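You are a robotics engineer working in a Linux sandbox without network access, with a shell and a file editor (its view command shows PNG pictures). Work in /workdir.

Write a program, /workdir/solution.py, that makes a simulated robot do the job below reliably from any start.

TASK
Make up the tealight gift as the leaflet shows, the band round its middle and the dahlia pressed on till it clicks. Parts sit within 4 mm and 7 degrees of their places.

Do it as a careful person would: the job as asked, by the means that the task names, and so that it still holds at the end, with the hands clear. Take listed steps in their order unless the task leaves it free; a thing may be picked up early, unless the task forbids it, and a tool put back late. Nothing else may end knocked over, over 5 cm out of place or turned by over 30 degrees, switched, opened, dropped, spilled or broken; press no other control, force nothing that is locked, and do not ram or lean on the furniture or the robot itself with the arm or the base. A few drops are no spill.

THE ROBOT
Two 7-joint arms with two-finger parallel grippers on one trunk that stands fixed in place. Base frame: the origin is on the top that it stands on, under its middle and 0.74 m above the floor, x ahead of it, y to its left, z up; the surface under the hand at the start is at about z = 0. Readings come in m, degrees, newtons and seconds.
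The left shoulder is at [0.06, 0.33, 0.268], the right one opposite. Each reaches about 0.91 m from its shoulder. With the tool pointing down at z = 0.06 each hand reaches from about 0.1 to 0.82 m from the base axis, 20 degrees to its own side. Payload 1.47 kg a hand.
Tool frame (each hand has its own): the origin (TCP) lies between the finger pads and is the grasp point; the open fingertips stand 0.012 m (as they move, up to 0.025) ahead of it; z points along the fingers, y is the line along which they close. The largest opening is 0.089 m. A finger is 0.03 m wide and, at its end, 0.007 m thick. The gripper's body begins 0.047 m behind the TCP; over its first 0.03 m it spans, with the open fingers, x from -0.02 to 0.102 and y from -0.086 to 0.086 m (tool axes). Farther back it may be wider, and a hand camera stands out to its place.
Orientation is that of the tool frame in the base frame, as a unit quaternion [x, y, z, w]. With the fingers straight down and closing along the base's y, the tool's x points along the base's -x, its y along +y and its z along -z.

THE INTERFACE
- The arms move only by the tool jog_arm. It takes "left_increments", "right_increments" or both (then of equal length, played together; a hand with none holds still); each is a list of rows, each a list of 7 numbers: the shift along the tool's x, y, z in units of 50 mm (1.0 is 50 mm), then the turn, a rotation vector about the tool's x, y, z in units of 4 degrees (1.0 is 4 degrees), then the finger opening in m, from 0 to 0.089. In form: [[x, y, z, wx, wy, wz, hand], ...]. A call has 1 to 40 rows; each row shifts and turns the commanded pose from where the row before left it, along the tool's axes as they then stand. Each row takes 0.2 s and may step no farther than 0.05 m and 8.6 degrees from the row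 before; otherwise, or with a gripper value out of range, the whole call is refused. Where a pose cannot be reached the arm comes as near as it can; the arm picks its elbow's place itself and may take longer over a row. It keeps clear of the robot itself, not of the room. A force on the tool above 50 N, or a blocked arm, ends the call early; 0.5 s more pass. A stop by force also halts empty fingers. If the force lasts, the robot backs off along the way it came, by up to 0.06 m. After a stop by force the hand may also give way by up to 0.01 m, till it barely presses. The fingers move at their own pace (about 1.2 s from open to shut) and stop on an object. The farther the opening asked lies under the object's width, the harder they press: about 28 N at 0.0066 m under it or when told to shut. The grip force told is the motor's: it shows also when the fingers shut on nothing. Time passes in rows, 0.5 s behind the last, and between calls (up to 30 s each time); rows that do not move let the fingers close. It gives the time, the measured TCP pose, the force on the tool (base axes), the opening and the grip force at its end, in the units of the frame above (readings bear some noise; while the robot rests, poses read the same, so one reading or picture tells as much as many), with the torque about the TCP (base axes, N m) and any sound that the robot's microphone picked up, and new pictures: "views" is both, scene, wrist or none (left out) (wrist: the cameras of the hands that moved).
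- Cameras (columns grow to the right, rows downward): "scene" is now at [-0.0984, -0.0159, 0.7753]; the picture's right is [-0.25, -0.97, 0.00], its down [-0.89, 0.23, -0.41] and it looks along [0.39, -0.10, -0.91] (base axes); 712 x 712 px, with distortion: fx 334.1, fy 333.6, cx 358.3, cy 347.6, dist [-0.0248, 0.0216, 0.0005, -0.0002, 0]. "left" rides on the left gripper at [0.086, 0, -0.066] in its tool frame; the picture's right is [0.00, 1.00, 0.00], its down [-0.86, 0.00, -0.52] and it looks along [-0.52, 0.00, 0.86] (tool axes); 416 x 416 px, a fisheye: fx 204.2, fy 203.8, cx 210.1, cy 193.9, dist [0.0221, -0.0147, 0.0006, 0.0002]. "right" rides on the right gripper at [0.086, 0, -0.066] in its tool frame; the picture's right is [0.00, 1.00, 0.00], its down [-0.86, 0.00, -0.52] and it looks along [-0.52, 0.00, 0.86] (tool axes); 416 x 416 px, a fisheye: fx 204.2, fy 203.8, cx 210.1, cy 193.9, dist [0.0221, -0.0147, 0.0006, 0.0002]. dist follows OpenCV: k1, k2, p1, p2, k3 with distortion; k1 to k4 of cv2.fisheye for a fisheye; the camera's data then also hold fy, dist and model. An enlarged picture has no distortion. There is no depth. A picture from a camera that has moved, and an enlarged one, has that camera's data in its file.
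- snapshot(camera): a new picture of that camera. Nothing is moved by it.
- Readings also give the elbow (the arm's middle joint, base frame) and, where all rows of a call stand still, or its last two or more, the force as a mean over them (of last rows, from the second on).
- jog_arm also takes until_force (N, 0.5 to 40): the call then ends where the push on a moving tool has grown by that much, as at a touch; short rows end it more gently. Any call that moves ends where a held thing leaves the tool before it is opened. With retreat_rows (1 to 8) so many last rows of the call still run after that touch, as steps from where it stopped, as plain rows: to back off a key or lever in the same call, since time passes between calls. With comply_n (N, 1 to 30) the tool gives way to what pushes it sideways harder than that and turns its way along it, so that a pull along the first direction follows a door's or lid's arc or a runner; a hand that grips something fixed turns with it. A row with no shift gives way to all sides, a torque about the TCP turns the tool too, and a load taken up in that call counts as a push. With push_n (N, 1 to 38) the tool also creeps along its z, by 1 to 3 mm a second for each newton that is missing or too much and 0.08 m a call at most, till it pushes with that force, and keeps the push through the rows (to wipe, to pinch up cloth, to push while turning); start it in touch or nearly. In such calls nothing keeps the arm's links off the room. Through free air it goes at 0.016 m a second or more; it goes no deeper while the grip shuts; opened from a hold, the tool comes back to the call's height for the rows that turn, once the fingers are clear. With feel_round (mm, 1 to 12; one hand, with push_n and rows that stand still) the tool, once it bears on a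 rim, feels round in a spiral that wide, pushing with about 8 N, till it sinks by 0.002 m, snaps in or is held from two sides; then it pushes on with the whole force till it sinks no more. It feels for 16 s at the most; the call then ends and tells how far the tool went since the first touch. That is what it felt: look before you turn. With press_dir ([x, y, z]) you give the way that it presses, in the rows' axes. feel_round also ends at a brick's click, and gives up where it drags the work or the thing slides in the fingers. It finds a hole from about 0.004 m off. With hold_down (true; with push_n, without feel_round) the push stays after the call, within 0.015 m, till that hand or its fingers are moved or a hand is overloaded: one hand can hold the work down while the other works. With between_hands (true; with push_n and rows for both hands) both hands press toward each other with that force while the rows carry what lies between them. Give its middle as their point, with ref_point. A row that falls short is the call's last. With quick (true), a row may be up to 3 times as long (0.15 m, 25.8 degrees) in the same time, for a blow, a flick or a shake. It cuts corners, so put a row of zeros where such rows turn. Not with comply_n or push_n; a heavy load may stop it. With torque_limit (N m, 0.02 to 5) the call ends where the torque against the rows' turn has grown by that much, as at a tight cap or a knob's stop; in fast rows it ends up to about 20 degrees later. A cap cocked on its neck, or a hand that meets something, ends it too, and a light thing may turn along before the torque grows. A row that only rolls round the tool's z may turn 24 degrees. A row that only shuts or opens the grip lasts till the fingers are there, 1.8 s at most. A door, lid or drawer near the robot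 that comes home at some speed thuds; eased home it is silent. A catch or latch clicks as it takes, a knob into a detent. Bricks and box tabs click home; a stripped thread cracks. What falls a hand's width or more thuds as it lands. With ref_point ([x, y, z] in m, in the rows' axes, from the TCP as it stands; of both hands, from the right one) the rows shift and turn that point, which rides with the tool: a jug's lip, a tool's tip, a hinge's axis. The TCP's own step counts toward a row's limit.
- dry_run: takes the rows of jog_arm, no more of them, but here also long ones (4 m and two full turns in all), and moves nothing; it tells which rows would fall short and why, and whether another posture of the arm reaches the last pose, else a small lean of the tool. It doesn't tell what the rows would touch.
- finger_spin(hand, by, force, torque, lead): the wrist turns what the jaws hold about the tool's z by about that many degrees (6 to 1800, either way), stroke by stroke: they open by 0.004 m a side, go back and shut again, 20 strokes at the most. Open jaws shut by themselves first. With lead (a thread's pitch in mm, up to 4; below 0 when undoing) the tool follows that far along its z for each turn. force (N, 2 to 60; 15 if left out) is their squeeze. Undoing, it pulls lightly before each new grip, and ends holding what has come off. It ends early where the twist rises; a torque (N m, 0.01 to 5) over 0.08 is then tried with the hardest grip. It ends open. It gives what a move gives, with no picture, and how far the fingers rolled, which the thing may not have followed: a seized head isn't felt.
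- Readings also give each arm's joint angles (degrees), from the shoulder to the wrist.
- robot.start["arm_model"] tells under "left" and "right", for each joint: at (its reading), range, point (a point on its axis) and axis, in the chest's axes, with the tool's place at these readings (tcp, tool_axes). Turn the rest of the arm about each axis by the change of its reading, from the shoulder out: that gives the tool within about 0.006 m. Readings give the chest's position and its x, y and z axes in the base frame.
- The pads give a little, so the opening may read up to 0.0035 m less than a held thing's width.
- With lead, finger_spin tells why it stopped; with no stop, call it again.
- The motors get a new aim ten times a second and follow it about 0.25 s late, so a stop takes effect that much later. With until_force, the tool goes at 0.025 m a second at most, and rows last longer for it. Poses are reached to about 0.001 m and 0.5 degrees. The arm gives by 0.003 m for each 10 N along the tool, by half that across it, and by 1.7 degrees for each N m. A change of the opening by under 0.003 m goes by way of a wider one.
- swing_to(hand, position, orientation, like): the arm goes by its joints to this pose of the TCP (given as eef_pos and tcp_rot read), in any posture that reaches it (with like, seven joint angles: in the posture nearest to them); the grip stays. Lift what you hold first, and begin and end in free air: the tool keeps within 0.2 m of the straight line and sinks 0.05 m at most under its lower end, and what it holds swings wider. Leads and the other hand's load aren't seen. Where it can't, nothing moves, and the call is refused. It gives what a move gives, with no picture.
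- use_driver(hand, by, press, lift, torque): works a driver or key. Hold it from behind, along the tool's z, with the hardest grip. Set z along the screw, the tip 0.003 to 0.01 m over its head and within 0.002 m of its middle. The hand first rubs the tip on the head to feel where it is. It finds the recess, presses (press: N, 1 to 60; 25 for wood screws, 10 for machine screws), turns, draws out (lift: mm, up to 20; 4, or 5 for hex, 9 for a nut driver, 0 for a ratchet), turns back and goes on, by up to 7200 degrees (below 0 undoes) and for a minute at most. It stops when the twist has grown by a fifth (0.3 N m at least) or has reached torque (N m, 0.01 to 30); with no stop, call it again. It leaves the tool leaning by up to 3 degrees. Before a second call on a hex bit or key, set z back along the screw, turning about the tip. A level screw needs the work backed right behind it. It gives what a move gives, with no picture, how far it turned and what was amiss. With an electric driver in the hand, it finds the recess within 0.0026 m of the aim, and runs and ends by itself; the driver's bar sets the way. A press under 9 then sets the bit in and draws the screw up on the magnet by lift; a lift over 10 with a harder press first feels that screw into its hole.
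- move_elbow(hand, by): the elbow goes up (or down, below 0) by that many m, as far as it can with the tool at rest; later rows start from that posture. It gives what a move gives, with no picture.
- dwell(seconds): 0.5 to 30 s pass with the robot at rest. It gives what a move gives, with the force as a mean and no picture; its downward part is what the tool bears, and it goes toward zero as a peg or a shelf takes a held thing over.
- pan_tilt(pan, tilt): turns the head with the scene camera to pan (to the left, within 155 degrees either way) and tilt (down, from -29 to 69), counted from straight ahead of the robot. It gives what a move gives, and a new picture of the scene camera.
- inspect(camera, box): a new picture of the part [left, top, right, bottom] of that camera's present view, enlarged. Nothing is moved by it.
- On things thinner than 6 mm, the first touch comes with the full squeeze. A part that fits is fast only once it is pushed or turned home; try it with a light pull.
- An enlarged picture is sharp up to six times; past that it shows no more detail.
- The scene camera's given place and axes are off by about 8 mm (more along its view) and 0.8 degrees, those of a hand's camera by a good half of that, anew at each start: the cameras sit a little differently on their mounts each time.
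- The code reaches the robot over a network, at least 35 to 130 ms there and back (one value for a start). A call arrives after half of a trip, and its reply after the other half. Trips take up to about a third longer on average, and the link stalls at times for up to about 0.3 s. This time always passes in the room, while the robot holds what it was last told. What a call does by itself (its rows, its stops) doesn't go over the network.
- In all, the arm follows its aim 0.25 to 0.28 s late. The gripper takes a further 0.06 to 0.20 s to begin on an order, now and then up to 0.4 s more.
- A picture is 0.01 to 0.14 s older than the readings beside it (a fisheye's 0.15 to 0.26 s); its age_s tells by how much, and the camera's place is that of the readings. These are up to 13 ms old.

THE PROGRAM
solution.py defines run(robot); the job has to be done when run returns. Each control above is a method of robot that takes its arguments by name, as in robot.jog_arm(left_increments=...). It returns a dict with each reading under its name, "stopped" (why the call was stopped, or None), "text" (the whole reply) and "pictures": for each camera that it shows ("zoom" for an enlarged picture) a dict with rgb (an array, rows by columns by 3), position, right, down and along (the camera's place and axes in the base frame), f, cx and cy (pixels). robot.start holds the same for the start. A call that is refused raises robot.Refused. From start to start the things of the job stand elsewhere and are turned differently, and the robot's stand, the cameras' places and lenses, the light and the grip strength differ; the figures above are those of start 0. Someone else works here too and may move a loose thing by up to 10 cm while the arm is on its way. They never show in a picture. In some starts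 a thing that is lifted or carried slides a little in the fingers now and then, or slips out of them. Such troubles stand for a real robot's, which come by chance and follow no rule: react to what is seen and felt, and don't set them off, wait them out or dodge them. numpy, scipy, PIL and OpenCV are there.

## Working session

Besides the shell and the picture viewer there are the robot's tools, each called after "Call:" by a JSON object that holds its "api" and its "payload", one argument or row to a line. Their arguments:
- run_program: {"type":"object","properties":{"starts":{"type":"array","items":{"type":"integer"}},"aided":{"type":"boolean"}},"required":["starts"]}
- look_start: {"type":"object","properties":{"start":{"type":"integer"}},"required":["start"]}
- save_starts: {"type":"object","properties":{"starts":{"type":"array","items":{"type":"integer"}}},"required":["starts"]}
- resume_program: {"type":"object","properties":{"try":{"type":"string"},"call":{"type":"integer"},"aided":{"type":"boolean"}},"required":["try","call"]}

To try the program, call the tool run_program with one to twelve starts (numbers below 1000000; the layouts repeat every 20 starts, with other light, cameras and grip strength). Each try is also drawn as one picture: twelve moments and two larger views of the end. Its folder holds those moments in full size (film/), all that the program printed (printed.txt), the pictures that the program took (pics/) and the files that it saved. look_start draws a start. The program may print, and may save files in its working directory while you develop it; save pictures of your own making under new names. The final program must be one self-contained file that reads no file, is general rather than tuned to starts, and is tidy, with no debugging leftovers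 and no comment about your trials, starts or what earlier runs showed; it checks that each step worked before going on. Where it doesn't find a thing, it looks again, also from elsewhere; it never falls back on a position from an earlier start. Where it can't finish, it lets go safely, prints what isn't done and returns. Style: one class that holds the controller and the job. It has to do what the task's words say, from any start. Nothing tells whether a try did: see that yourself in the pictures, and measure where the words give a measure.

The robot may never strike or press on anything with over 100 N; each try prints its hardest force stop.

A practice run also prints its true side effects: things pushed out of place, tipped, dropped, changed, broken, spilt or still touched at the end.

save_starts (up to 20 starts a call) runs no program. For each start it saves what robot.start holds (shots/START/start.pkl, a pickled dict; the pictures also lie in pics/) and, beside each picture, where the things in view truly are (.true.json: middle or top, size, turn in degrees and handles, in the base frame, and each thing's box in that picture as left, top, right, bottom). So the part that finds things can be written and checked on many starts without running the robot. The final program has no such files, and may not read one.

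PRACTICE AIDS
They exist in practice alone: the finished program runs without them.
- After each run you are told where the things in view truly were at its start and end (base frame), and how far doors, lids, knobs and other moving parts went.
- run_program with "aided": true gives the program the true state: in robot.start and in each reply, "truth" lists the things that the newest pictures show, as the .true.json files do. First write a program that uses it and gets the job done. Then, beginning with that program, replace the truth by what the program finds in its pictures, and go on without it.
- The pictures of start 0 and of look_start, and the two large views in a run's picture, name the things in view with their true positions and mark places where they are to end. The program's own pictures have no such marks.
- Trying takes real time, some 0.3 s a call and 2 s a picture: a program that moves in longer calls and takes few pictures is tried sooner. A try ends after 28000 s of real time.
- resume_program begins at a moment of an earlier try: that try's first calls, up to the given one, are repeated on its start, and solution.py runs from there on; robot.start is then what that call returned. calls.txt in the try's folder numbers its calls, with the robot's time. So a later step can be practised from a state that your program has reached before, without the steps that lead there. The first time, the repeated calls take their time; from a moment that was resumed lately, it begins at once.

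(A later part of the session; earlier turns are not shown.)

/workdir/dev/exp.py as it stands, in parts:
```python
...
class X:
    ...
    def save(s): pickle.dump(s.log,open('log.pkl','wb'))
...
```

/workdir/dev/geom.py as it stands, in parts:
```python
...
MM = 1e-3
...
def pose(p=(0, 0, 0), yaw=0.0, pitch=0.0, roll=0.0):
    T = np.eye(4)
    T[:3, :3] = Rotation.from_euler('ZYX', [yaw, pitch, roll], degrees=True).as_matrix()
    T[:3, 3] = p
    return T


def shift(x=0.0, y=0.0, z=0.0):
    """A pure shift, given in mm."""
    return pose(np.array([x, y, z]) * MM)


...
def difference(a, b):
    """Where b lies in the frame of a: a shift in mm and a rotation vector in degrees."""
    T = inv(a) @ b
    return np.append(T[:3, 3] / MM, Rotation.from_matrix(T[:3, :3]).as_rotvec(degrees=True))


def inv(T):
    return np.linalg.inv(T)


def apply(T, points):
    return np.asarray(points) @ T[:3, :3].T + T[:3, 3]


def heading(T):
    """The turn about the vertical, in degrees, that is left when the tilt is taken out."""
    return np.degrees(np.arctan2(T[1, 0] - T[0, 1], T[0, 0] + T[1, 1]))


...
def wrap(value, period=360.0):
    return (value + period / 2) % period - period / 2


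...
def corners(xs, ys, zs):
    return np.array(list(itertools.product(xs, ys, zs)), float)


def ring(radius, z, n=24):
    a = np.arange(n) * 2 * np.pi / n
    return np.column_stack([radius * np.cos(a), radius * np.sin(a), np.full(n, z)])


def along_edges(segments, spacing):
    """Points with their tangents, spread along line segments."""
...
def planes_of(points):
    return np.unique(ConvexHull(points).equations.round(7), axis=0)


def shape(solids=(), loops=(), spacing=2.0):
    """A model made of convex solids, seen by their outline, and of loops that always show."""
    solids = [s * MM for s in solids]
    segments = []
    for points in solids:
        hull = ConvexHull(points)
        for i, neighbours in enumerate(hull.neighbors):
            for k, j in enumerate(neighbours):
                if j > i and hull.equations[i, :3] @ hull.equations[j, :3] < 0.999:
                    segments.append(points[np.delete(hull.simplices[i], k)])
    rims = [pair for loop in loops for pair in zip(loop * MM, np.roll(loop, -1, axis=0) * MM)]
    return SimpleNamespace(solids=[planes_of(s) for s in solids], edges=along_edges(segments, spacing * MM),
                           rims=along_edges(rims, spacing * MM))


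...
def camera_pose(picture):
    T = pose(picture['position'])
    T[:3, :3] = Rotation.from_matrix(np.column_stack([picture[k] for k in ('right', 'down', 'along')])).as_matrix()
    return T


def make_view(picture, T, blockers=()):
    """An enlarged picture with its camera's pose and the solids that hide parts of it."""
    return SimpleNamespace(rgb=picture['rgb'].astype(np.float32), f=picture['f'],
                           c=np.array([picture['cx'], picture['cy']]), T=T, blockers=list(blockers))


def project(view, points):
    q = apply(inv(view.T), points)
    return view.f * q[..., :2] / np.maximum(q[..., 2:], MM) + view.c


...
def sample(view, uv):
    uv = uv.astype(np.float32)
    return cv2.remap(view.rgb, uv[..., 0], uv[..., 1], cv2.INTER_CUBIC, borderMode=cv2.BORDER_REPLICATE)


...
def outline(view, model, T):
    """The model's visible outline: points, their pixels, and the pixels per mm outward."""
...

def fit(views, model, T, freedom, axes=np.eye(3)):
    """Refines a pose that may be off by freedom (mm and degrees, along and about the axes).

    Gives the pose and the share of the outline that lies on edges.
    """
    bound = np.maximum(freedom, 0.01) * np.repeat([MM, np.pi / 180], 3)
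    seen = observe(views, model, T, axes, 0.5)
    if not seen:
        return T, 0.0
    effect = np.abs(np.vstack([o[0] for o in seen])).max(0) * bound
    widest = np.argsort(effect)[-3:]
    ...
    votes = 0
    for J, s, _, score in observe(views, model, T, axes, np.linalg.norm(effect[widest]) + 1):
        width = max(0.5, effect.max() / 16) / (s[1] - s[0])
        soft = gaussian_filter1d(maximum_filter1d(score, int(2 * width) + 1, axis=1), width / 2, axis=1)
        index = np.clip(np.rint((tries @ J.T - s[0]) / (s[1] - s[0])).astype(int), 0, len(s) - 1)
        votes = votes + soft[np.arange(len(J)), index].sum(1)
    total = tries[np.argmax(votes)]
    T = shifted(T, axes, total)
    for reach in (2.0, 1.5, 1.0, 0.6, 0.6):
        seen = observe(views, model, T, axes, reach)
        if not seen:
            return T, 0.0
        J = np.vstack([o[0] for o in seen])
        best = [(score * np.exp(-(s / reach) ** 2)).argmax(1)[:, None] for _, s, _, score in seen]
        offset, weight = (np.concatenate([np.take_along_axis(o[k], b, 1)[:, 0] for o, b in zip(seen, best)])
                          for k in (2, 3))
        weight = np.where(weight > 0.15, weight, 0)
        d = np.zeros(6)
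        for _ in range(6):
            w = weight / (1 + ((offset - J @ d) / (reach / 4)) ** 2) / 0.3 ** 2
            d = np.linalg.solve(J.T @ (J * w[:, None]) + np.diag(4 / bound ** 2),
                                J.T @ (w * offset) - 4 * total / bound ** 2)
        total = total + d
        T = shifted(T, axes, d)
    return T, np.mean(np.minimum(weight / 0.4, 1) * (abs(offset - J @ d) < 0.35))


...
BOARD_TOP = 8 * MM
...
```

Call:
{"api": "run_program", "payload": {
  "starts": [22,28,29,30,33,20],
  "aided": true
}}

```text
start 22: the program ran to its end; ended at 103 s after 75 calls; force stops 0; side effects: none; picture: runs/016_start22/film.png
truly, at the start (base frame, m): slim card tray middle [0.193, -0.016, 0.018], turned -59.0 degrees; peach tealight middle [0.454, 0.141, 0.017], turned 72.0 degrees; ivory tealight middle [0.458, 0.065, 0.017], turned 171.0 degrees; ivory tealight middle [0.399, -0.154, 0.017], turned 165.0 degrees; peach tealight middle [0.244, 0.169, 0.017], turned -100.0 degrees; slim flowered lid middle [0.42, -0.332, 0.016], turned -46.0 degrees; ribbon band middle [0.303, -0.225, 0.023], turned -147.0 degrees; paper dahlia middle [0.224, -0.272, 0.016], turned 132.0 degrees; leaflet middle [0.634, -0.1, 0.133], turned -90.0 degrees; black project board middle [0.355, -0.086, 0.004], turned -90.0 degrees
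truly, at the end (base frame, m): slim card tray middle [0.193, -0.016, 0.018], turned -59.0 degrees; peach tealight middle [0.454, 0.141, 0.017], turned 72.0 degrees; ivory tealight middle [0.458, 0.065, 0.017], turned 171.0 degrees; ivory tealight middle [0.399, -0.154, 0.017], turned 165.0 degrees; peach tealight middle [0.244, 0.169, 0.017], turned -100.0 degrees; slim flowered lid middle [0.42, -0.332, 0.016], turned -46.0 degrees; ribbon band middle [0.303, -0.225, 0.023], turned -147.0 degrees; paper dahlia middle [0.224, -0.272, 0.016], turned 132.0 degrees
1741 1503 1794 1942 1526 left [ 2.2  -1.53 -3.92 -0.06  0.16 -0.17] 0.28
1705 1424 1805 1886 1480 right [ 1.18 -0.18  6.25  0.14 -0.    0.21] 0.31

start 28: the program ran to its end; ended at 107 s after 75 calls; force stops 0; side effects: none; picture: runs/016_start28/film.png
truly, at the start (base frame, m): slim card tray middle [0.406, -0.077, 0.018], turned 95.0 degrees; peach tealight middle [0.218, 0.142, 0.017], turned 82.0 degrees; ivory tealight middle [0.206, 0.338, 0.017], turned 6.0 degrees; ivory tealight middle [0.198, 0.051, 0.016], turned 94.0 degrees; peach tealight middle [0.195, 0.268, 0.015], turned -156.0 degrees; slim flowered lid middle [0.431, 0.279, 0.016], turned 89.0 degrees; ribbon band middle [0.446, -0.222, 0.023], turned 102.0 degrees; paper dahlia middle [0.266, -0.085, 0.016], turned -110.0 degrees; black project board middle [0.361, 0.05, 0.004], turned -90.0 degrees; leaflet middle [0.634, 0.05, 0.133], turned -90.0 degrees
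truly, at the end (base frame, m): slim card tray middle [0.406, -0.077, 0.018], turned 95.0 degrees; peach tealight middle [0.218, 0.142, 0.017], turned 82.0 degrees; ivory tealight middle [0.206, 0.338, 0.017], turned 6.0 degrees; ivory tealight middle [0.198, 0.051, 0.016], turned 94.0 degrees; peach tealight middle [0.195, 0.268, 0.015], turned -156.0 degrees; slim flowered lid middle [0.431, 0.279, 0.016], turned 89.0 degrees; ribbon band middle [0.446, -0.222, 0.023], turned 102.0 degrees; paper dahlia middle [0.266, -0.085, 0.016], turned -110.0 degrees
1589 1416 1538 1657 1246 left [ 2.73  0.36  0.13 -0.3   0.2   0.23] 0.24
14 l 38.0 [428.7 275.5 101.3] e [ 3.54  2.24 -1.3  -0.   -0.16 -0.11] F [-0.3, 0.3, 0.4] g 0.07 0.1 j [  0  -6   8 147   1  39 -83]
16 l 39.3 [432.2 278.9 156.9] e [-3.45 -3.45  3.11  0.    0.16  0.  ] F [0.1, 0.2, -0.1] g 0.07 0.1 j [  1 -13   7 143   2  50 -85]
1369 1214 1438 1563 1073 right [-5.53  1.75 -8.03 -0.29 -0.16  0.32] 0.32
41 r 87.8 [212.6 316.9 106.3] e [-6.26  9.82 -8.58  0.22 -0.33 -0.27] F [0.6, 0.2, -0.6] g 0.0701 0.2 j [76 38  1 86  0 46 -5] right hand out of reach, approached as far as the arm can: row 3 (row 3: the arm would meet the robot's body; short by 0.015 m and 0.0 degrees)
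43 r 89.9 [209.7 314.1 159.6] e [-3.23 -2.44 -0.14  0.   -0.   -0.  ] F [0.7, -0.1, -0.1] g 0.0701 0.1 j [75 34  2 84  0 52 -4]
53 r 102.8 [196.7 264.7 103.7] e [-2.47  2.77 -3.7  -0.09 -0.06  0.03] F [-0.1, 1.0, -0.5] g 0.0701 0.1 j [76 34  2 90 -1 56  9] right hand out of reach, approached as far as the arm can: row 4 (row 4: the arm would meet the robot's body; short by 0.006 m and 0.0 degrees)

start 29: the program ran to its end; ended at 100 s after 75 calls; force stops 0; side effects: none; picture: runs/016_start29/film.png
truly, at the start (base frame, m): slim card tray middle [0.426, 0.052, 0.018], turned 13.0 degrees; peach tealight middle [0.367, 0.171, 0.017], turned -58.0 degrees; ivory tealight middle [0.439, 0.133, 0.017], turned 56.0 degrees; ivory tealight middle [0.44, 0.241, 0.017], turned 25.0 degrees; peach tealight middle [0.419, -0.047, 0.017], turned -28.0 degrees; slim flowered lid middle [0.191, -0.139, 0.016], turned -117.0 degrees; ribbon band middle [0.461, -0.131, 0.023], turned 178.0 degrees; paper dahlia middle [0.303, -0.188, 0.016], turned 102.0 degrees; black project board middle [0.359, -0.031, 0.004], turned -90.0 degrees; leaflet middle [0.634, 0.0, 0.133], turned -90.0 degrees
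truly, at the end (base frame, m): slim card tray middle [0.426, 0.052, 0.018], turned 13.0 degrees; peach tealight middle [0.367, 0.171, 0.017], turned -58.0 degrees; ivory tealight middle [0.439, 0.133, 0.017], turned 56.0 degrees; ivory tealight middle [0.44, 0.241, 0.017], turned 25.0 degrees; peach tealight middle [0.419, -0.047, 0.017], turned -28.0 degrees; slim flowered lid middle [0.191, -0.139, 0.016], turned -117.0 degrees; ribbon band middle [0.461, -0.131, 0.023], turned 178.0 degrees; paper dahlia middle [0.303, -0.188, 0.016], turned 102.0 degrees
1491 1218 1441 1405 1141 left [ 0.38 -1.86  8.24 -0.03 -0.1  -0.04] 0.32
1497 1147 1382 1514 1201 right [-1.89  2.7  -4.27  0.36 -0.02 -0.21] 0.62

start 30: the program ran to its end; ended at 93 s after 71 calls; force stops 0; side effects: none; picture: runs/016_start30/film.png
truly, at the start (base frame, m): slim card tray middle [0.449, 0.066, 0.018], turned -91.0 degrees; peach tealight middle [0.293, 0.244, 0.017], turned -79.0 degrees; ivory tealight middle [0.142, 0.161, 0.014], turned -171.0 degrees; ivory tealight middle [0.205, 0.055, 0.017], turned -1.0 degrees; peach tealight middle [0.379, 0.102, 0.017], turned -32.0 degrees; slim flowered lid middle [0.219, -0.189, 0.016], turned -176.0 degrees; ribbon band middle [0.434, -0.168, 0.023], turned -71.0 degrees; paper dahlia middle [0.228, -0.331, 0.016], turned 125.0 degrees; leaflet middle [0.584, -0.05, 0.133], turned -90.0 degrees; black project board middle [0.311, -0.05, 0.004], turned -90.0 degrees
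truly, at the end (base frame, m): slim card tray middle [0.449, 0.066, 0.018], turned -91.0 degrees; peach tealight middle [0.293, 0.244, 0.017], turned -79.0 degrees; ivory tealight middle [0.142, 0.161, 0.014], turned -171.0 degrees; ivory tealight middle [0.205, 0.055, 0.017], turned -1.0 degrees; peach tealight middle [0.379, 0.102, 0.017], turned -32.0 degrees; slim flowered lid middle [0.219, -0.189, 0.016], turned -176.0 degrees; ribbon band middle [0.434, -0.168, 0.023], turned -71.0 degrees; paper dahlia middle [0.228, -0.331, 0.016], turned 125.0 degrees
1640 1185 1447 1542 1411 left [-0.01  2.18  1.4  -0.06  0.27 -0.1 ] 0.2
REFUSED it found no way there; nothing moved
1853 1293 1673 1666 1555 right [ 5.44 -2.12 -2.34 -0.01 -0.24 -0.07] 0.24
51 r 89.3 [142.  161.3 155.2] e [-0.03 -0.29  4.8   0.01 -0.12  0.4 ] F [-0.9, -0.3, 0.2] g 0.07 0.1 j [ 83  10  -3 117   1  53  41] right hand out of reach, approached as far as the arm can: row 2 (row 2: the arm would meet the other arm; short by 0.005 m and 0.0 degrees)

start 33: the program ran to its end; ended at 105 s after 75 calls; force stops 0; side effects: none; picture: runs/016_start33/film.png
truly, at the start (base frame, m): slim card tray middle [0.291, 0.148, 0.018], turned 143.0 degrees; peach tealight middle [0.357, -0.143, 0.017], turned -2.0 degrees; ivory tealight middle [0.357, 0.296, 0.017], turned 107.0 degrees; ivory tealight middle [0.436, -0.056, 0.017], turned 81.0 degrees; peach tealight middle [0.462, 0.197, 0.017], turned -68.0 degrees; slim flowered lid middle [0.197, -0.142, 0.016], turned 92.0 degrees; ribbon band middle [0.423, -0.304, 0.023], turned -145.0 degrees; paper dahlia middle [0.392, -0.213, 0.016], turned -105.0 degrees; black project board middle [0.359, -0.027, 0.004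], turned -90.0 degrees; leaflet middle [0.634, -0.05, 0.133], turned -90.0 degrees
truly, at the end (base frame, m): slim card tray middle [0.291, 0.148, 0.018], turned 143.0 degrees; peach tealight middle [0.357, -0.143, 0.017], turned -2.0 degrees; ivory tealight middle [0.357, 0.296, 0.017], turned 107.0 degrees; ivory tealight middle [0.436, -0.056, 0.017], turned 81.0 degrees; peach tealight middle [0.462, 0.197, 0.017], turned -68.0 degrees; slim flowered lid middle [0.197, -0.142, 0.016], turned 92.0 degrees; ribbon band middle [0.423, -0.304, 0.023], turned -145.0 degrees; paper dahlia middle [0.392, -0.213, 0.016], turned -105.0 degrees
1569 1429 1585 1733 1317 left [-3.96 -1.87 -0.03 -0.26 -0.71  0.6 ] 0.83
1687 1438 1687 1815 1275 right [-1.88  2.31 -6.59  0.09 -0.16  0.03] 0.48

start 20: the program ran to its end; ended at 90 s after 71 calls; force stops 0; side effects: none; picture: runs/016_start20/film.png
truly, at the start (base frame, m): slim card tray middle [0.215, -0.205, 0.018], turned -20.0 degrees; peach tealight middle [0.214, 0.212, 0.017], turned 100.0 degrees; ivory tealight middle [0.374, 0.253, 0.017], turned 179.0 degrees; ivory tealight middle [0.212, 0.042, 0.017], turned -32.0 degrees; peach tealight middle [0.456, 0.17, 0.017], turned 54.0 degrees; slim flowered lid middle [0.477, -0.251, 0.016], turned 97.0 degrees; ribbon band middle [0.342, -0.306, 0.023], turned 168.0 degrees; paper dahlia middle [0.282, -0.378, 0.016], turned 177.0 degrees; leaflet middle [0.634, -0.1, 0.133], turned -90.0 degrees; black project board middle [0.361, -0.1, 0.004], turned -90.0 degrees
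truly, at the end (base frame, m): slim card tray middle [0.215, -0.205, 0.018], turned -20.0 degrees; peach tealight middle [0.214, 0.212, 0.017], turned 100.0 degrees; ivory tealight middle [0.374, 0.253, 0.017], turned 179.0 degrees; ivory tealight middle [0.212, 0.042, 0.017], turned -32.0 degrees; peach tealight middle [0.456, 0.17, 0.017], turned 54.0 degrees; slim flowered lid middle [0.477, -0.251, 0.016], turned 97.0 degrees; ribbon band middle [0.342, -0.306, 0.023], turned 168.0 degrees; paper dahlia middle [0.282, -0.378, 0.016], turned 177.0 degrees
1797 1510 1865 2036 1599 left [ 8.37 -1.58  0.74 -0.25 -0.14  0.21] 0.45
REFUSED it found no way there; nothing moved
1771 1558 1869 2051 1542 right [ 3.53 -4.72  5.02  0.12 -0.11 -0.05] 0.32
39 r 73.2 [457.2 166.5 162.4] e [-2.2   2.61 -2.4  -0.    0.   -0.04] F [-0.2, -0.3, 0.2] g 0.0702 0.0 j [ 50  36   2  77  -2  67 -17]
```

```bash
cd /workdir; cat > dev/t_col.py <<'E'
import pickle,sys,glob,json
sys.path.insert(0,'dev')
from geom import *
from PIL import Image
np.set_printoptions(precision=2,suppress=True,linewidth=170)
out=[]
for f in sorted(glob.glob('runs/014*')+glob.glob('runs/016*')):
    L=pickle.load(open(f+'/log.pkl','rb')); n=int(f.split('start')[1])%20
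    B=[t for g in glob.glob(f'shots/{n}/pics/*.true.json') for t in json.load(open(g))['things'] if 'board' in t['name']][0]
    V=[make_view(l,camera_pose(l)) for l in L if l['tag']=='scene']
    xs=np.arange(0.58,0.04,-0.002); ys=np.arange(0.6,-0.6,-0.002)
    P=np.stack([*np.meshgrid(xs,ys,indexing='ij'),np.full((len(xs),len(ys)),0.008)],-1)
    onb=(abs(P[...,0]-B['centre'][0])<.13)&(abs(P[...,1]-B['centre'][1])<.36)
    best=np.full(P.shape[:2],1.0); im=np.zeros(P.shape,np.float32)
    for v in V:
        uv=project(v,P); off=abs(uv/356-1).max(-1); c=sample(SimpleNamespace(rgb=cv2.GaussianBlur(v.rgb,(0,0),1)),uv); ref=np.median(c[onb&(off<1)],0); print(ref,end=' ')
        im[off<best]=(c/ref)[off<best]; best=np.minimum(best,off)
    print(f)
    m=im.mean(2)+1e-3; warm=(im[...,0]-im[...,2])/m; mag=((im[...,0]+im[...,2])/2-im[...,1])/m
    out.append(np.hstack([np.clip(im*55,0,255),np.clip(np.dstack([128+warm*200,128+mag*400,m*40]),0,255)]).astype(np.uint8))
    for t in L[-1]['things']:
        if 'leaf' in t['name']: continue
        k=(np.hypot(P[...,0]-t['centre'][0]-.008,P[...,1]-t['centre'][1])<.012)
        print('   ',t['name'].split()[0 if 'light' in t['name'] else -1][:5],np.array([np.median(a[k]) for a in(m,warm,mag)]),end='')
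    k=(abs(P[...,0]-.09)<.02)&(abs(abs(P[...,1])-.14)<.05); print('  table',np.array([np.median(a[k]) for a in(m,warm,mag)]))
Image.fromarray(np.vstack(out[:6])).save('pics/m.png')
E
python dev/t_col.py
```

```text
[62.77 57.57 56.46] [62.95 57.38 56.15] [62.25 56.61 55.33] runs/014_start24
    tray [ 3.4   0.14 -0.04]    peach [2.76 0.74 0.04]    ivory [ 3.36  0.18 -0.06]    ivory [ 3.52  0.18 -0.06]    peach [2.69 0.75 0.03]    lid [2.85 0.26 0.05]    band [2.73 0.44 0.5 ]    dahli [1.69 0.42 0.37]  table [ 3.37  0.05 -0.02]
[60.34 59.4  59.68] [60.77 59.47 59.54] [59.28 57.71 57.96] runs/014_start31
    tray [ 1.97  0.15 -0.03]    peach [1.   0.1  0.01]    ivory [ 0.96  0.03 -0.01]    ivory [ 0.98  0.02 -0.  ]    peach [0.95 0.02 0.01]    lid [3.19 0.1  0.04]    band [2.84 0.4  0.39]    dahli [0.98 0.03 0.01]  table [ 3.39  0.07 -0.01]
[58.68 57.8  58.45] [55.16 54.12 54.57] [53.65 52.6  52.91] runs/014_start37
    tray [ 3.41  0.16 -0.03]    peach [0.59 0.08 0.02]    ivory [ 3.53  0.22 -0.06]    ivory [ 0.61  0.2  -0.06]    peach [0.56 0.34 0.04]    lid [2.41 0.24 0.05]    band [1.97 0.2  0.1 ]    dahli [1.66 0.36 0.24]  table [ 3.42  0.07 -0.01]
[66.49 63.03 62.6 ] [66.18 62.41 61.74] [65.42 61.09 60.61] runs/016_start20
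    tray [ 3.45  0.14 -0.04]    peach [2.75 0.73 0.04]    ivory [ 3.51  0.2  -0.06]    ivory [ 3.51  0.19 -0.06]    peach [2.73 0.76 0.04]    lid [3.11 0.23 0.09]    band [2.58 0.45 0.49]    dahli [1.6  0.47 0.34]    board [1. 0. 0.]  table [ 3.33  0.06 -0.01]
[59.73 60.68 60.31] [57.86 58.48 57.98] [57.42 57.49 57.02] runs/016_start22
    tray [ 3.4   0.15 -0.02]    peach [2.78 0.79 0.04]    ivory [ 3.51  0.22 -0.05]    ivory [ 3.55  0.22 -0.06]    peach [2.82 0.76 0.04]    lid [3.09 0.28 0.05]    band [2.86 0.43 0.46]    dahli [1.7  0.46 0.32]    board [ 0.99 -0.    0.  ]  table [ 3.37  0.07 -0.01]
[69.36 67.56 66.5 ] [64.4  62.39 61.11] [60.27 58.46 57.58] runs/016_start28
    tray [ 3.2   0.16 -0.03]    peach [2.82 0.74 0.04]    ivory [ 3.31  0.16 -0.06]    ivory [ 3.29  0.19 -0.05]    peach [2.43 0.75 0.05]    lid [2.75 0.23 0.02]    band [2.77 0.47 0.51]    dahli [1.93 0.44 0.33]    board [ 0.98 -0.   -0.  ]  table [ 3.34  0.06 -0.01]
[72.04 67.89 64.02] [68.37 64.02 60.05] [66.27 61.93 58.22] runs/016_start29
    tray [ 2.9   0.15 -0.03]    peach [0.88 0.27 0.01]    ivory [ 0.9   0.11 -0.01]    ivory [ 0.82  0.06 -0.  ]    peach [2.41 0.71 0.03]    lid [3.   0.21 0.11]    band [2.66 0.43 0.49]    dahli [2.19 0.28 0.25]    board [ 0.99 -0.   -0.  ]  table [ 3.37  0.05 -0.01]
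[62.6  61.48 60.05] [60.98 59.6  57.98] [59.46 57.61 55.91] runs/016_start30
    tray [ 3.    0.16 -0.03]    peach [2.73 0.72 0.03]    ivory [ 3.46  0.17 -0.05]    ivory [ 3.54  0.19 -0.06]    peach [2.74 0.75 0.04]    lid [3.06 0.23 0.06]    band [2.58 0.46 0.5 ]    dahli [2.02 0.35 0.26]    board [ 0.98  0.01 -0.  ]  table [ 3.36  0.06 -0.01]
[70.36 67.18 65.22] [65.79 62.46 60.49] [64.23 60.74 58.91] runs/016_start33
    tray [ 3.44  0.14 -0.03]    peach [2.7  0.78 0.04]    ivory [ 3.42  0.16 -0.07]    ivory [ 3.45  0.21 -0.06]    peach [2.79 0.74 0.03]    lid [2.98 0.22 0.09]    band [1.41 0.45 0.5 ]    dahli [1.59 0.44 0.3 ]    board [ 0.98 -0.    0.  ]  table [ 3.31  0.06 -0.01]
```

View /workdir/pics/m.png

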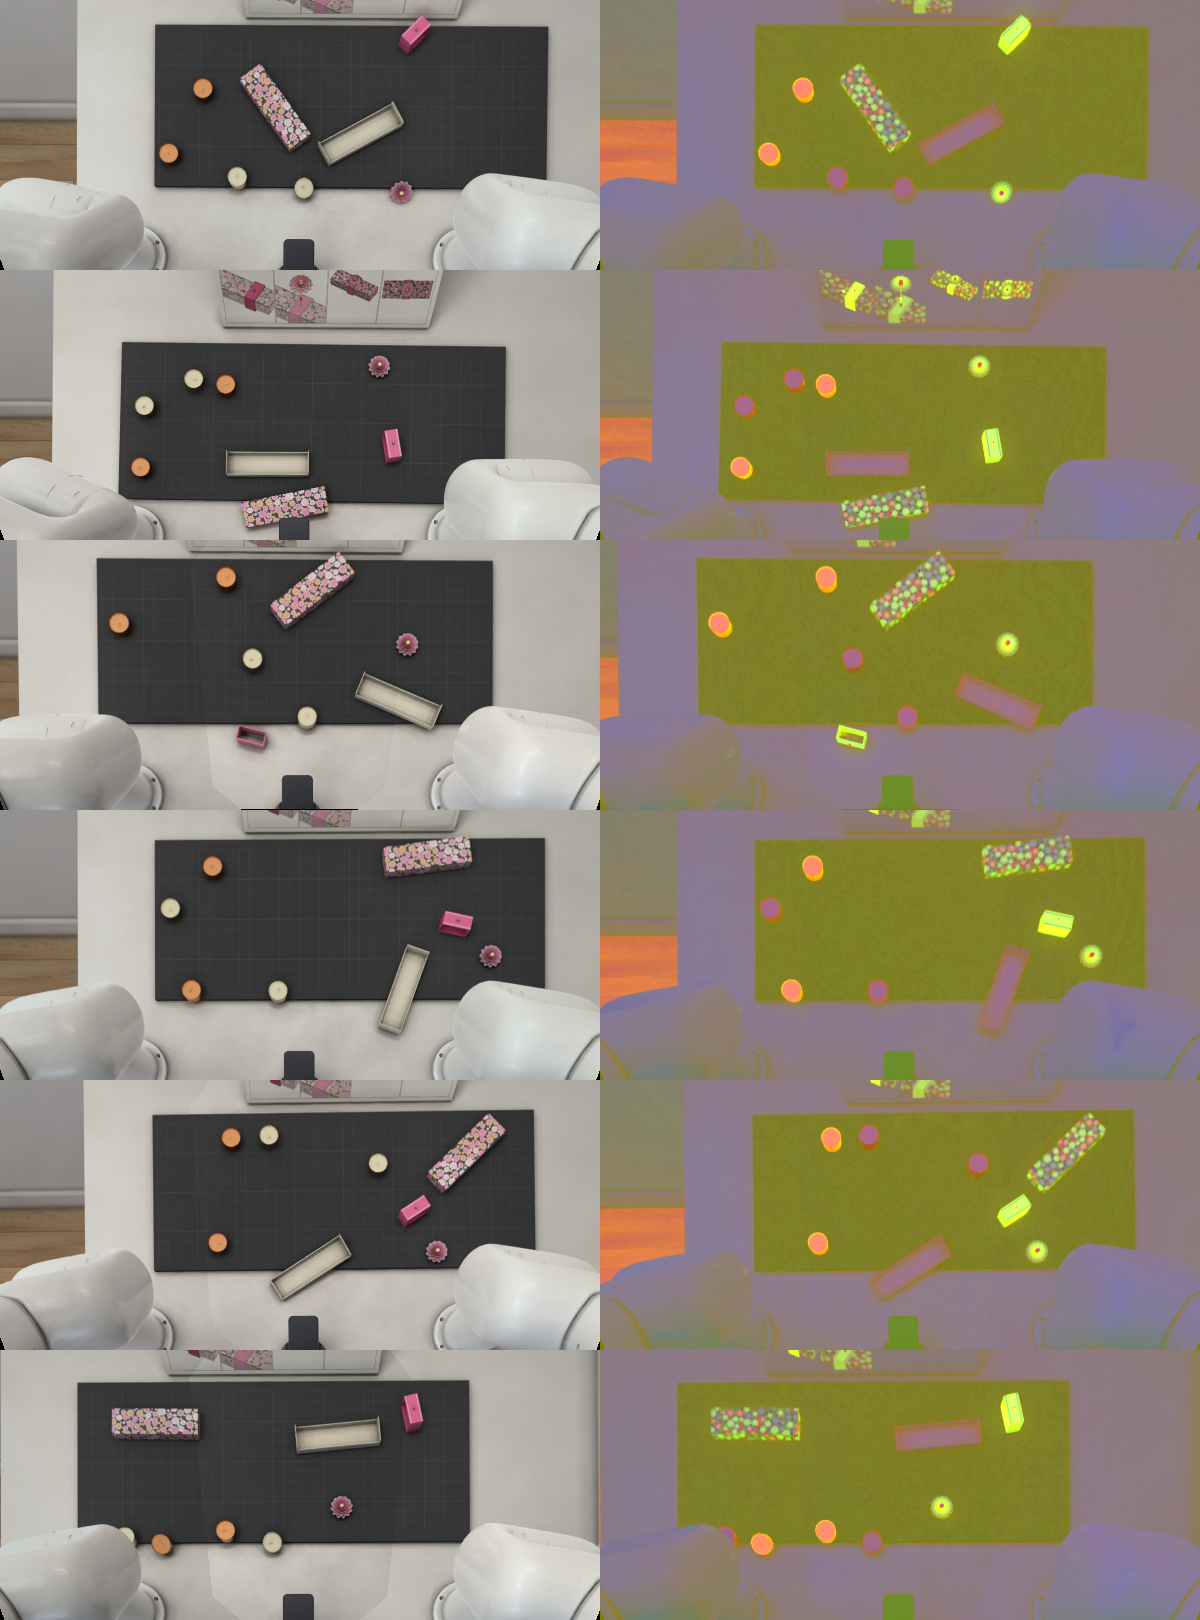

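```bash
cd /workdir; python - <<'E'
s=open('dev/geom.py').read()
s=s.replace('''def fit(views, model, T, freedom, axes=np.eye(3)):
    """Refines a pose that may be off by freedom (mm and degrees, along and about the axes).
''','''def fit(views, model, T, freedom, axes=np.eye(3), reach=2.0, tolerance=0.35):
    """Refines a pose that may be off by freedom (mm and degrees, along and about the axes).
''')
s=s.replace("    for reach in (2.0, 1.5, 1.0, 0.6, 0.6):\n","    last = 1.7 * tolerance\n    for reach in (*np.geomspace(reach, last, 2 + int(2 * np.log2(reach / last))), last):\n")
s=s.replace("(abs(offset - J @ d) < 0.35))","(abs(offset - J @ d) < tolerance))")
s=s.replace("weight / (1 + ((offset - J @ d) / (reach / 4)) ** 2) / 0.3 ** 2","weight / (1 + ((offset - J @ d) / (reach / 4)) ** 2) / tolerance ** 2")
s=s.replace("""    return SimpleNamespace(solids=[planes_of(s) for s in solids], edges=along_edges(segments, spacing * MM),
                           rims=along_edges(rims, spacing * MM))""","""    return SimpleNamespace(solids=[planes_of(s) for s in solids], edges=along_edges(segments, spacing * MM),
                           rims=along_edges(rims, spacing * MM),
                           points=np.vstack(solids + [loop * MM for loop in loops]))""")
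open('dev/geom.py','w').write(s)
E
cat > dev/parts.py <<'E'
# ---------------------------------------------------------------- the things of the job

def petals():
    a = np.arange(24) * np.pi / 12
    radius = np.tile([21.8, 19.8], 12)
    return np.column_stack([radius * np.cos(a), radius * np.sin(a), np.full(24, 7.0)])


def tray_end(side):
    return np.vstack([corners((side * 80.3, side * 82), (-23, 23), (0, 18)),
                      corners((side * 80.3, side * 81.2), (-21.5, 21.5), (20,))])


BOARD = shape([corners((-160, 160), (-390, 390), (-8, 0))], spacing=6)
TRAY = shape([corners((-82, 82), (-23, 23), (0, 11.5)), tray_end(1), tray_end(-1)])
LID = shape([corners((-84, 84), (-25, 25), (0, 17))])
BAND = shape([corners((-13, 13), (-27.3, 27.3), (0, 25.8))], spacing=1.5)
TEALIGHT = shape(loops=[ring(19, 17)])
DAHLIA = shape(loops=[petals(), ring(4.3, 15, 12)])


# ---------------------------------------------------------------- finding things on a map of the table

CELL = 2 * MM
MAP = np.stack(np.meshgrid(np.arange(0.03, 0.62, CELL), np.arange(-0.64, 0.64, CELL), [BOARD_TOP], indexing='ij'),
               -1)[:, :, 0]


def ramp(value, low, high):
    return np.clip((value - low) / (high - low), 0, 1).astype(np.float32)


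def table_map(views, board=None):
    """The views laid on the board's plane; where the board is known, in units of its own colour."""
    colour, best = np.ones(MAP.shape, np.float32), np.ones(MAP.shape[:2])
    for view in views:
        uv = project(view, MAP)
        off_centre = abs(2 * uv / view.rgb.shape[1::-1] - 1).max(2)
        seen = sample(SimpleNamespace(rgb=cv2.GaussianBlur(view.rgb, (0, 0), 1)), uv)
        if board is not None:
            on_board = (abs(apply(inv(board), MAP))[..., :2] < [0.15, 0.38]).all(2) & (off_centre < 1)
            if not on_board.any():
                continue
            grey = seen[on_board].mean(1)
            seen /= np.median(seen[on_board][grey <= 1.3 * np.percentile(grey, 35)], axis=0)
        colour[off_centre < best] = seen[off_centre < best]
        best = np.minimum(best, off_centre)
    return colour


def colour_evidence(colour):
    """For each cell of the map, how much it looks like each material (0 to 1)."""
    light = colour.mean(2) + 1e-3
    warm = (colour[..., 0] - colour[..., 2]) / light
    rosy = ((colour[..., 0] + colour[..., 2]) / 2 - colour[..., 1]) / light
    pale = ramp(warm, 0.45, 0.35) * ramp(light, 1.3, 1.8)
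    speckle = cv2.blur(abs(rosy - cv2.blur(rosy, (5, 5))), (3, 3))
    return dict(peach=ramp(warm, 0.45, 0.6) * ramp(light, 1.6, 2.2) * ramp(rosy, 0.25, 0.15),
                ivory=ramp(warm - 2 * rosy, 0.18, 0.28) * pale * ramp(light, 2.2, 2.8),
                card=ramp(warm - 2 * rosy, 0.11, 0.17) * pale,
                pink=ramp(rosy, 0.12, 0.25),
                knob=ramp(rosy, 0.15, 0.05) * ramp(light, 1.8, 2.6),
                flowers=ramp(speckle, 0.015, 0.035))


def match_score(evidence, points, eye, place, yaw):
    """How well the silhouette of the points, as seen at the given place, stands out at each cell."""
    world = apply(pose(place, yaw), points)
    shadow = (eye + (world - eye) * (BOARD_TOP - eye[2]) / (world[:, 2:] - eye[2]) - place)[:, 1::-1] / CELL
    half = np.ceil(abs(shadow).max(0)).astype(int) + 5
    inside = np.zeros(2 * half[::-1] + 1, np.uint8)
    cv2.fillConvexPoly(inside, cv2.convexHull(np.rint((shadow + half) * 8).astype(np.int32)), 1, shift=3)
    around = cv2.dilate(inside, cv2.getStructuringElement(cv2.MORPH_ELLIPSE, (9, 9))) - inside
    return cv2.filter2D(evidence, -1, inside / inside.sum() - around / around.sum(), borderType=cv2.BORDER_CONSTANT)


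def best_match(evidence, points, eye, yaws, bonus=0.0):
    """The pose on the board's plane at which the points' silhouette fits best, and its score."""
    place = np.array([0.33, 0, BOARD_TOP])
    for _ in range(2):
        scores = np.array([match_score(evidence, points, eye, place, yaw) for yaw in yaws]) + bonus
        k, i, j = np.unravel_index(scores.argmax(), scores.shape)
        place = MAP[i, j]
    return pose(place, yaws[k]), scores.max()


def near(T, x, y):
    """The cells of the map within x and y mm of a pose, in its own axes."""
    return (abs(apply(inv(T), MAP))[..., :2] < np.array([x, y]) * MM).all(2)


def find_parts(views, board):
    """The best candidates for each part in views from one place: (name, pose, score)."""
    evidence = colour_evidence(table_map(views, board))
    leaflet = near(board @ shift(x=480), 300, 270)
    eye = views[0].T[:3, 3]
    found = []

    def find(name, material, points, yaws=(0,), bonus=0.0):
        T, score = best_match(evidence[material] * ~leaflet, points, eye, yaws, bonus)
        found.append((name, T, score))
        return T

    find('lid', 'flowers', LID.points, range(0, 180, 4))
    find('tray', 'card', TRAY.points, range(0, 180, 4))
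    for name in ('peach', 'ivory'):
        taken = np.zeros(MAP.shape[:2])
        for _ in range(3):
            taken += near(find(name, name, TEALIGHT.points, bonus=-taken), 24, 24)
    knob = match_score(evidence['knob'], ring(4, 15) * MM, eye, board[:3, 3], 0)
    dahlia = find('dahlia', 'pink', DAHLIA.points, bonus=0.5 * cv2.dilate(knob, np.ones((5, 5))) - 0.3)
    find('band', 'pink', BAND.points, range(0, 180, 6), -1.0 * near(dahlia, 22, 22))
    return found


def find_board(views):
    """The board's pose as the views show it, and the share of its outline that was seen."""
    grey = table_map(views).mean(2)
    dark = ramp(grey / np.percentile(grey, 80), 0.55, 0.4) * (grey > 1)
    guess, _ = best_match(dark, BOARD.points, views[0].T[:3, 3], range(-8, 9, 2))
    return fit(views, BOARD, guess, [10, 10, 40, 2, 2, 2], reach=16, tolerance=1)


E
cat > dev/lib.py <<'E'
import pickle,sys,glob,json,time
from PIL import Image
exec(open('/workdir/dev/geom.py').read()); exec(open('/workdir/dev/parts.py').read())
np.set_printoptions(precision=2,suppress=True,linewidth=170)
def sh(T): return f'{T[:3,3]*1e3} {Rotation.from_matrix(T[:3,:3]).as_euler("ZYX",degrees=True)}'
def wview(l): return SimpleNamespace(rgb=l['rgb'].astype(np.float32),f=l['f'],c=l['c'],T=l['T'],blockers=l['blockers'])
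def draw(view,model,T,k=1):
    im=cv2.resize(view.rgb.astype(np.uint8),None,fx=k,fy=k,interpolation=cv2.INTER_CUBIC)
    P,uv,o=outline(view,model,T)
    for a in uv: cv2.circle(im,tuple(np.rint(((a+.5)*k-.5)*16).astype(int)),16,(0,255,0),-1,cv2.LINE_AA,4)
    return im
def montage(ims,cols,size,out='/workdir/pics/m.png'):
    ims=[cv2.resize(np.asarray(i,np.uint8),(size,size),interpolation=cv2.INTER_AREA) for i in ims]; ims+=[ims[0]*0]*(-len(ims)%cols)
    Image.fromarray(np.vstack([np.hstack(ims[i:i+cols]) for i in range(0,len(ims),cols)])).save(out)
def short(t): return t['name'].split()[0 if 'light' in t['name'] else -1]
def layout(n): return list({(t['name'],tuple(t['centre'])):t for g in glob.glob(f'/workdir/shots/{n%20}/pics/*.true.json') for t in json.load(open(g))['things']}.values())
E
cat > dev/t_sur.py <<'E'
exec(open('dev/lib.py').read())
for f in sorted(glob.glob('runs/014*')+glob.glob('runs/016*')):
    L=pickle.load(open(f+'/log.pkl','rb')); TR=layout(int(f.split('start')[1])); t0=time.time()
    B=[t for t in TR if 'board' in t['name']][0]; B=pose((*B['centre'][:2],.008),B['yaw']+90)
    V=[make_view(l,camera_pose(l)) for l in L if l['tag']=='scene']
    S,q=find_board(V); print(f,'scene',difference(B,S),round(q,2),end=' ')
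    W=[wview(l) for l in L if l['tag']=='board']
    if W:
        B2,q=fit(W,BOARD,pose((*S[:2,3],.008),heading(S)),[40,40,0,0,0,3],reach=8,tolerance=.6); print('wrist',difference(B,B2)[[0,1,5]],round(q,2),end=''); B=B2
    for v in V: v.T=B@inv(S)@v.T
    F=find_parts(V,B); print(' t',round(time.time()-t0,1))
    for name,T,s in F:
        t=min([t for t in TR if short(t)==name],key=lambda t:np.hypot(*(T[:2,3]-t['centre'][:2])))
        print(f"  {name[:3]} {s:.2f}/{np.hypot(*(T[:2,3]-t['centre'][:2]))*1e3:.0f}"+(f"/{wrap(heading(T)-t['yaw'],180):.0f}" if name in('lid','tray','band') else ''),end='')
    print()
E
python dev/t_sur.py
```

```text
runs/014_start24 scene [ 2.01 -0.03  5.19 -0.14 -1.18 -0.42] 0.84  t 25.3
  lid 0.58/3/0  tra 0.81/3/1  pea 0.80/1  pea 0.80/2  pea 0.07/241  ivo 0.84/0  ivo 0.84/2  ivo 0.31/202  dah 0.61/2  ban 0.89/2/-3
runs/014_start31 scene [-12.21  11.01 -10.13  -0.49  -0.06  -0.03] 0.84  t 21.3
  lid 0.60/1/-1  tra 0.81/4/-1  pea 0.80/1  pea 0.79/2  pea 0.09/24  ivo 0.82/2  ivo 0.80/2  ivo 0.25/196  dah 0.54/2  ban 0.88/4/3
runs/014_start37 scene [ 9.23  8.53 10.21  0.56 -1.5   0.08] 0.89  t 38.2
  lid 0.58/2/1  tra 0.78/4/-3  pea 0.82/1  pea 0.80/2  pea 0.10/341  ivo 0.84/1  ivo 0.82/1  ivo 0.32/234  dah 0.57/4  ban 0.58/4/-3
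runs/016_start20 scene [ 0.09  1.72  0.06 -0.16 -0.77  0.16] 0.86 wrist [-0.27  0.06  0.09] 0.72 t 33.6
  lid 0.55/3/-1  tra 0.85/3/0  pea 0.85/0  pea 0.79/0  pea 0.10/24  ivo 0.84/2  ivo 0.79/1  ivo 0.29/271  dah 0.56/3  ban 0.91/2/0
runs/016_start22 scene [ 13.56  -2.26 -17.12  -0.2   -0.63   0.64] 0.86 wrist [0.1  0.5  0.12] 0.7 t 31.9
  lid 0.53/2/-2  tra 0.78/3/-1  pea 0.80/2  pea 0.81/1  pea 0.08/24  ivo 0.82/1  ivo 0.79/1  ivo 0.20/199  dah 0.59/4  ban 0.89/3/-3
runs/016_start28 scene [-7.56  4.42  4.3  -0.25 -0.51  0.15] 0.89 wrist [-0.27 -0.01  0.03] 0.69 t 20.5
  lid 0.58/1/-1  tra 0.73/1/1  pea 0.84/0  pea 0.83/2  pea 0.05/25  ivo 0.83/2  ivo 0.30/0  ivo 0.29/208  dah 0.62/2  ban 0.96/2/0
runs/016_start29 scene [-2.81 16.39  0.23  0.27 -0.42  0.33] 0.86 wrist [-1.22 -0.66 -0.37] 0.68 t 20.9
  lid 0.58/3/-3  tra 0.86/12/-1  pea 0.79/1  pea 0.82/1  pea 0.10/24  ivo 0.80/1  ivo 0.78/1  ivo 0.24/78  dah 0.57/4  ban 0.90/1/2
runs/016_start30 scene [-5.56 -4.43 -4.3  -0.01 -0.67  0.26] 0.77 wrist [0.77 5.34 0.16] 0.87 t 32.7
  lid 0.56/5/0  tra 0.73/9/-1  pea 0.78/4  pea 0.79/4  pea 0.05/348  ivo 0.82/5  ivo 0.83/5  ivo 0.32/241  dah 0.55/5  ban 0.93/6/-1
runs/016_start33 scene [11.93  1.38 -6.01  0.02 -1.07  0.84] 0.82 wrist [0.34 0.04 0.25] 0.68 t 30.9
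  lid 0.60/4/0  tra 0.76/3/1  pea 0.81/1  pea 0.78/3  pea 0.17/24  ivo 0.81/2  ivo 0.79/1  ivo 0.20/165  dah 0.58/4  ban 0.91/1/1
```

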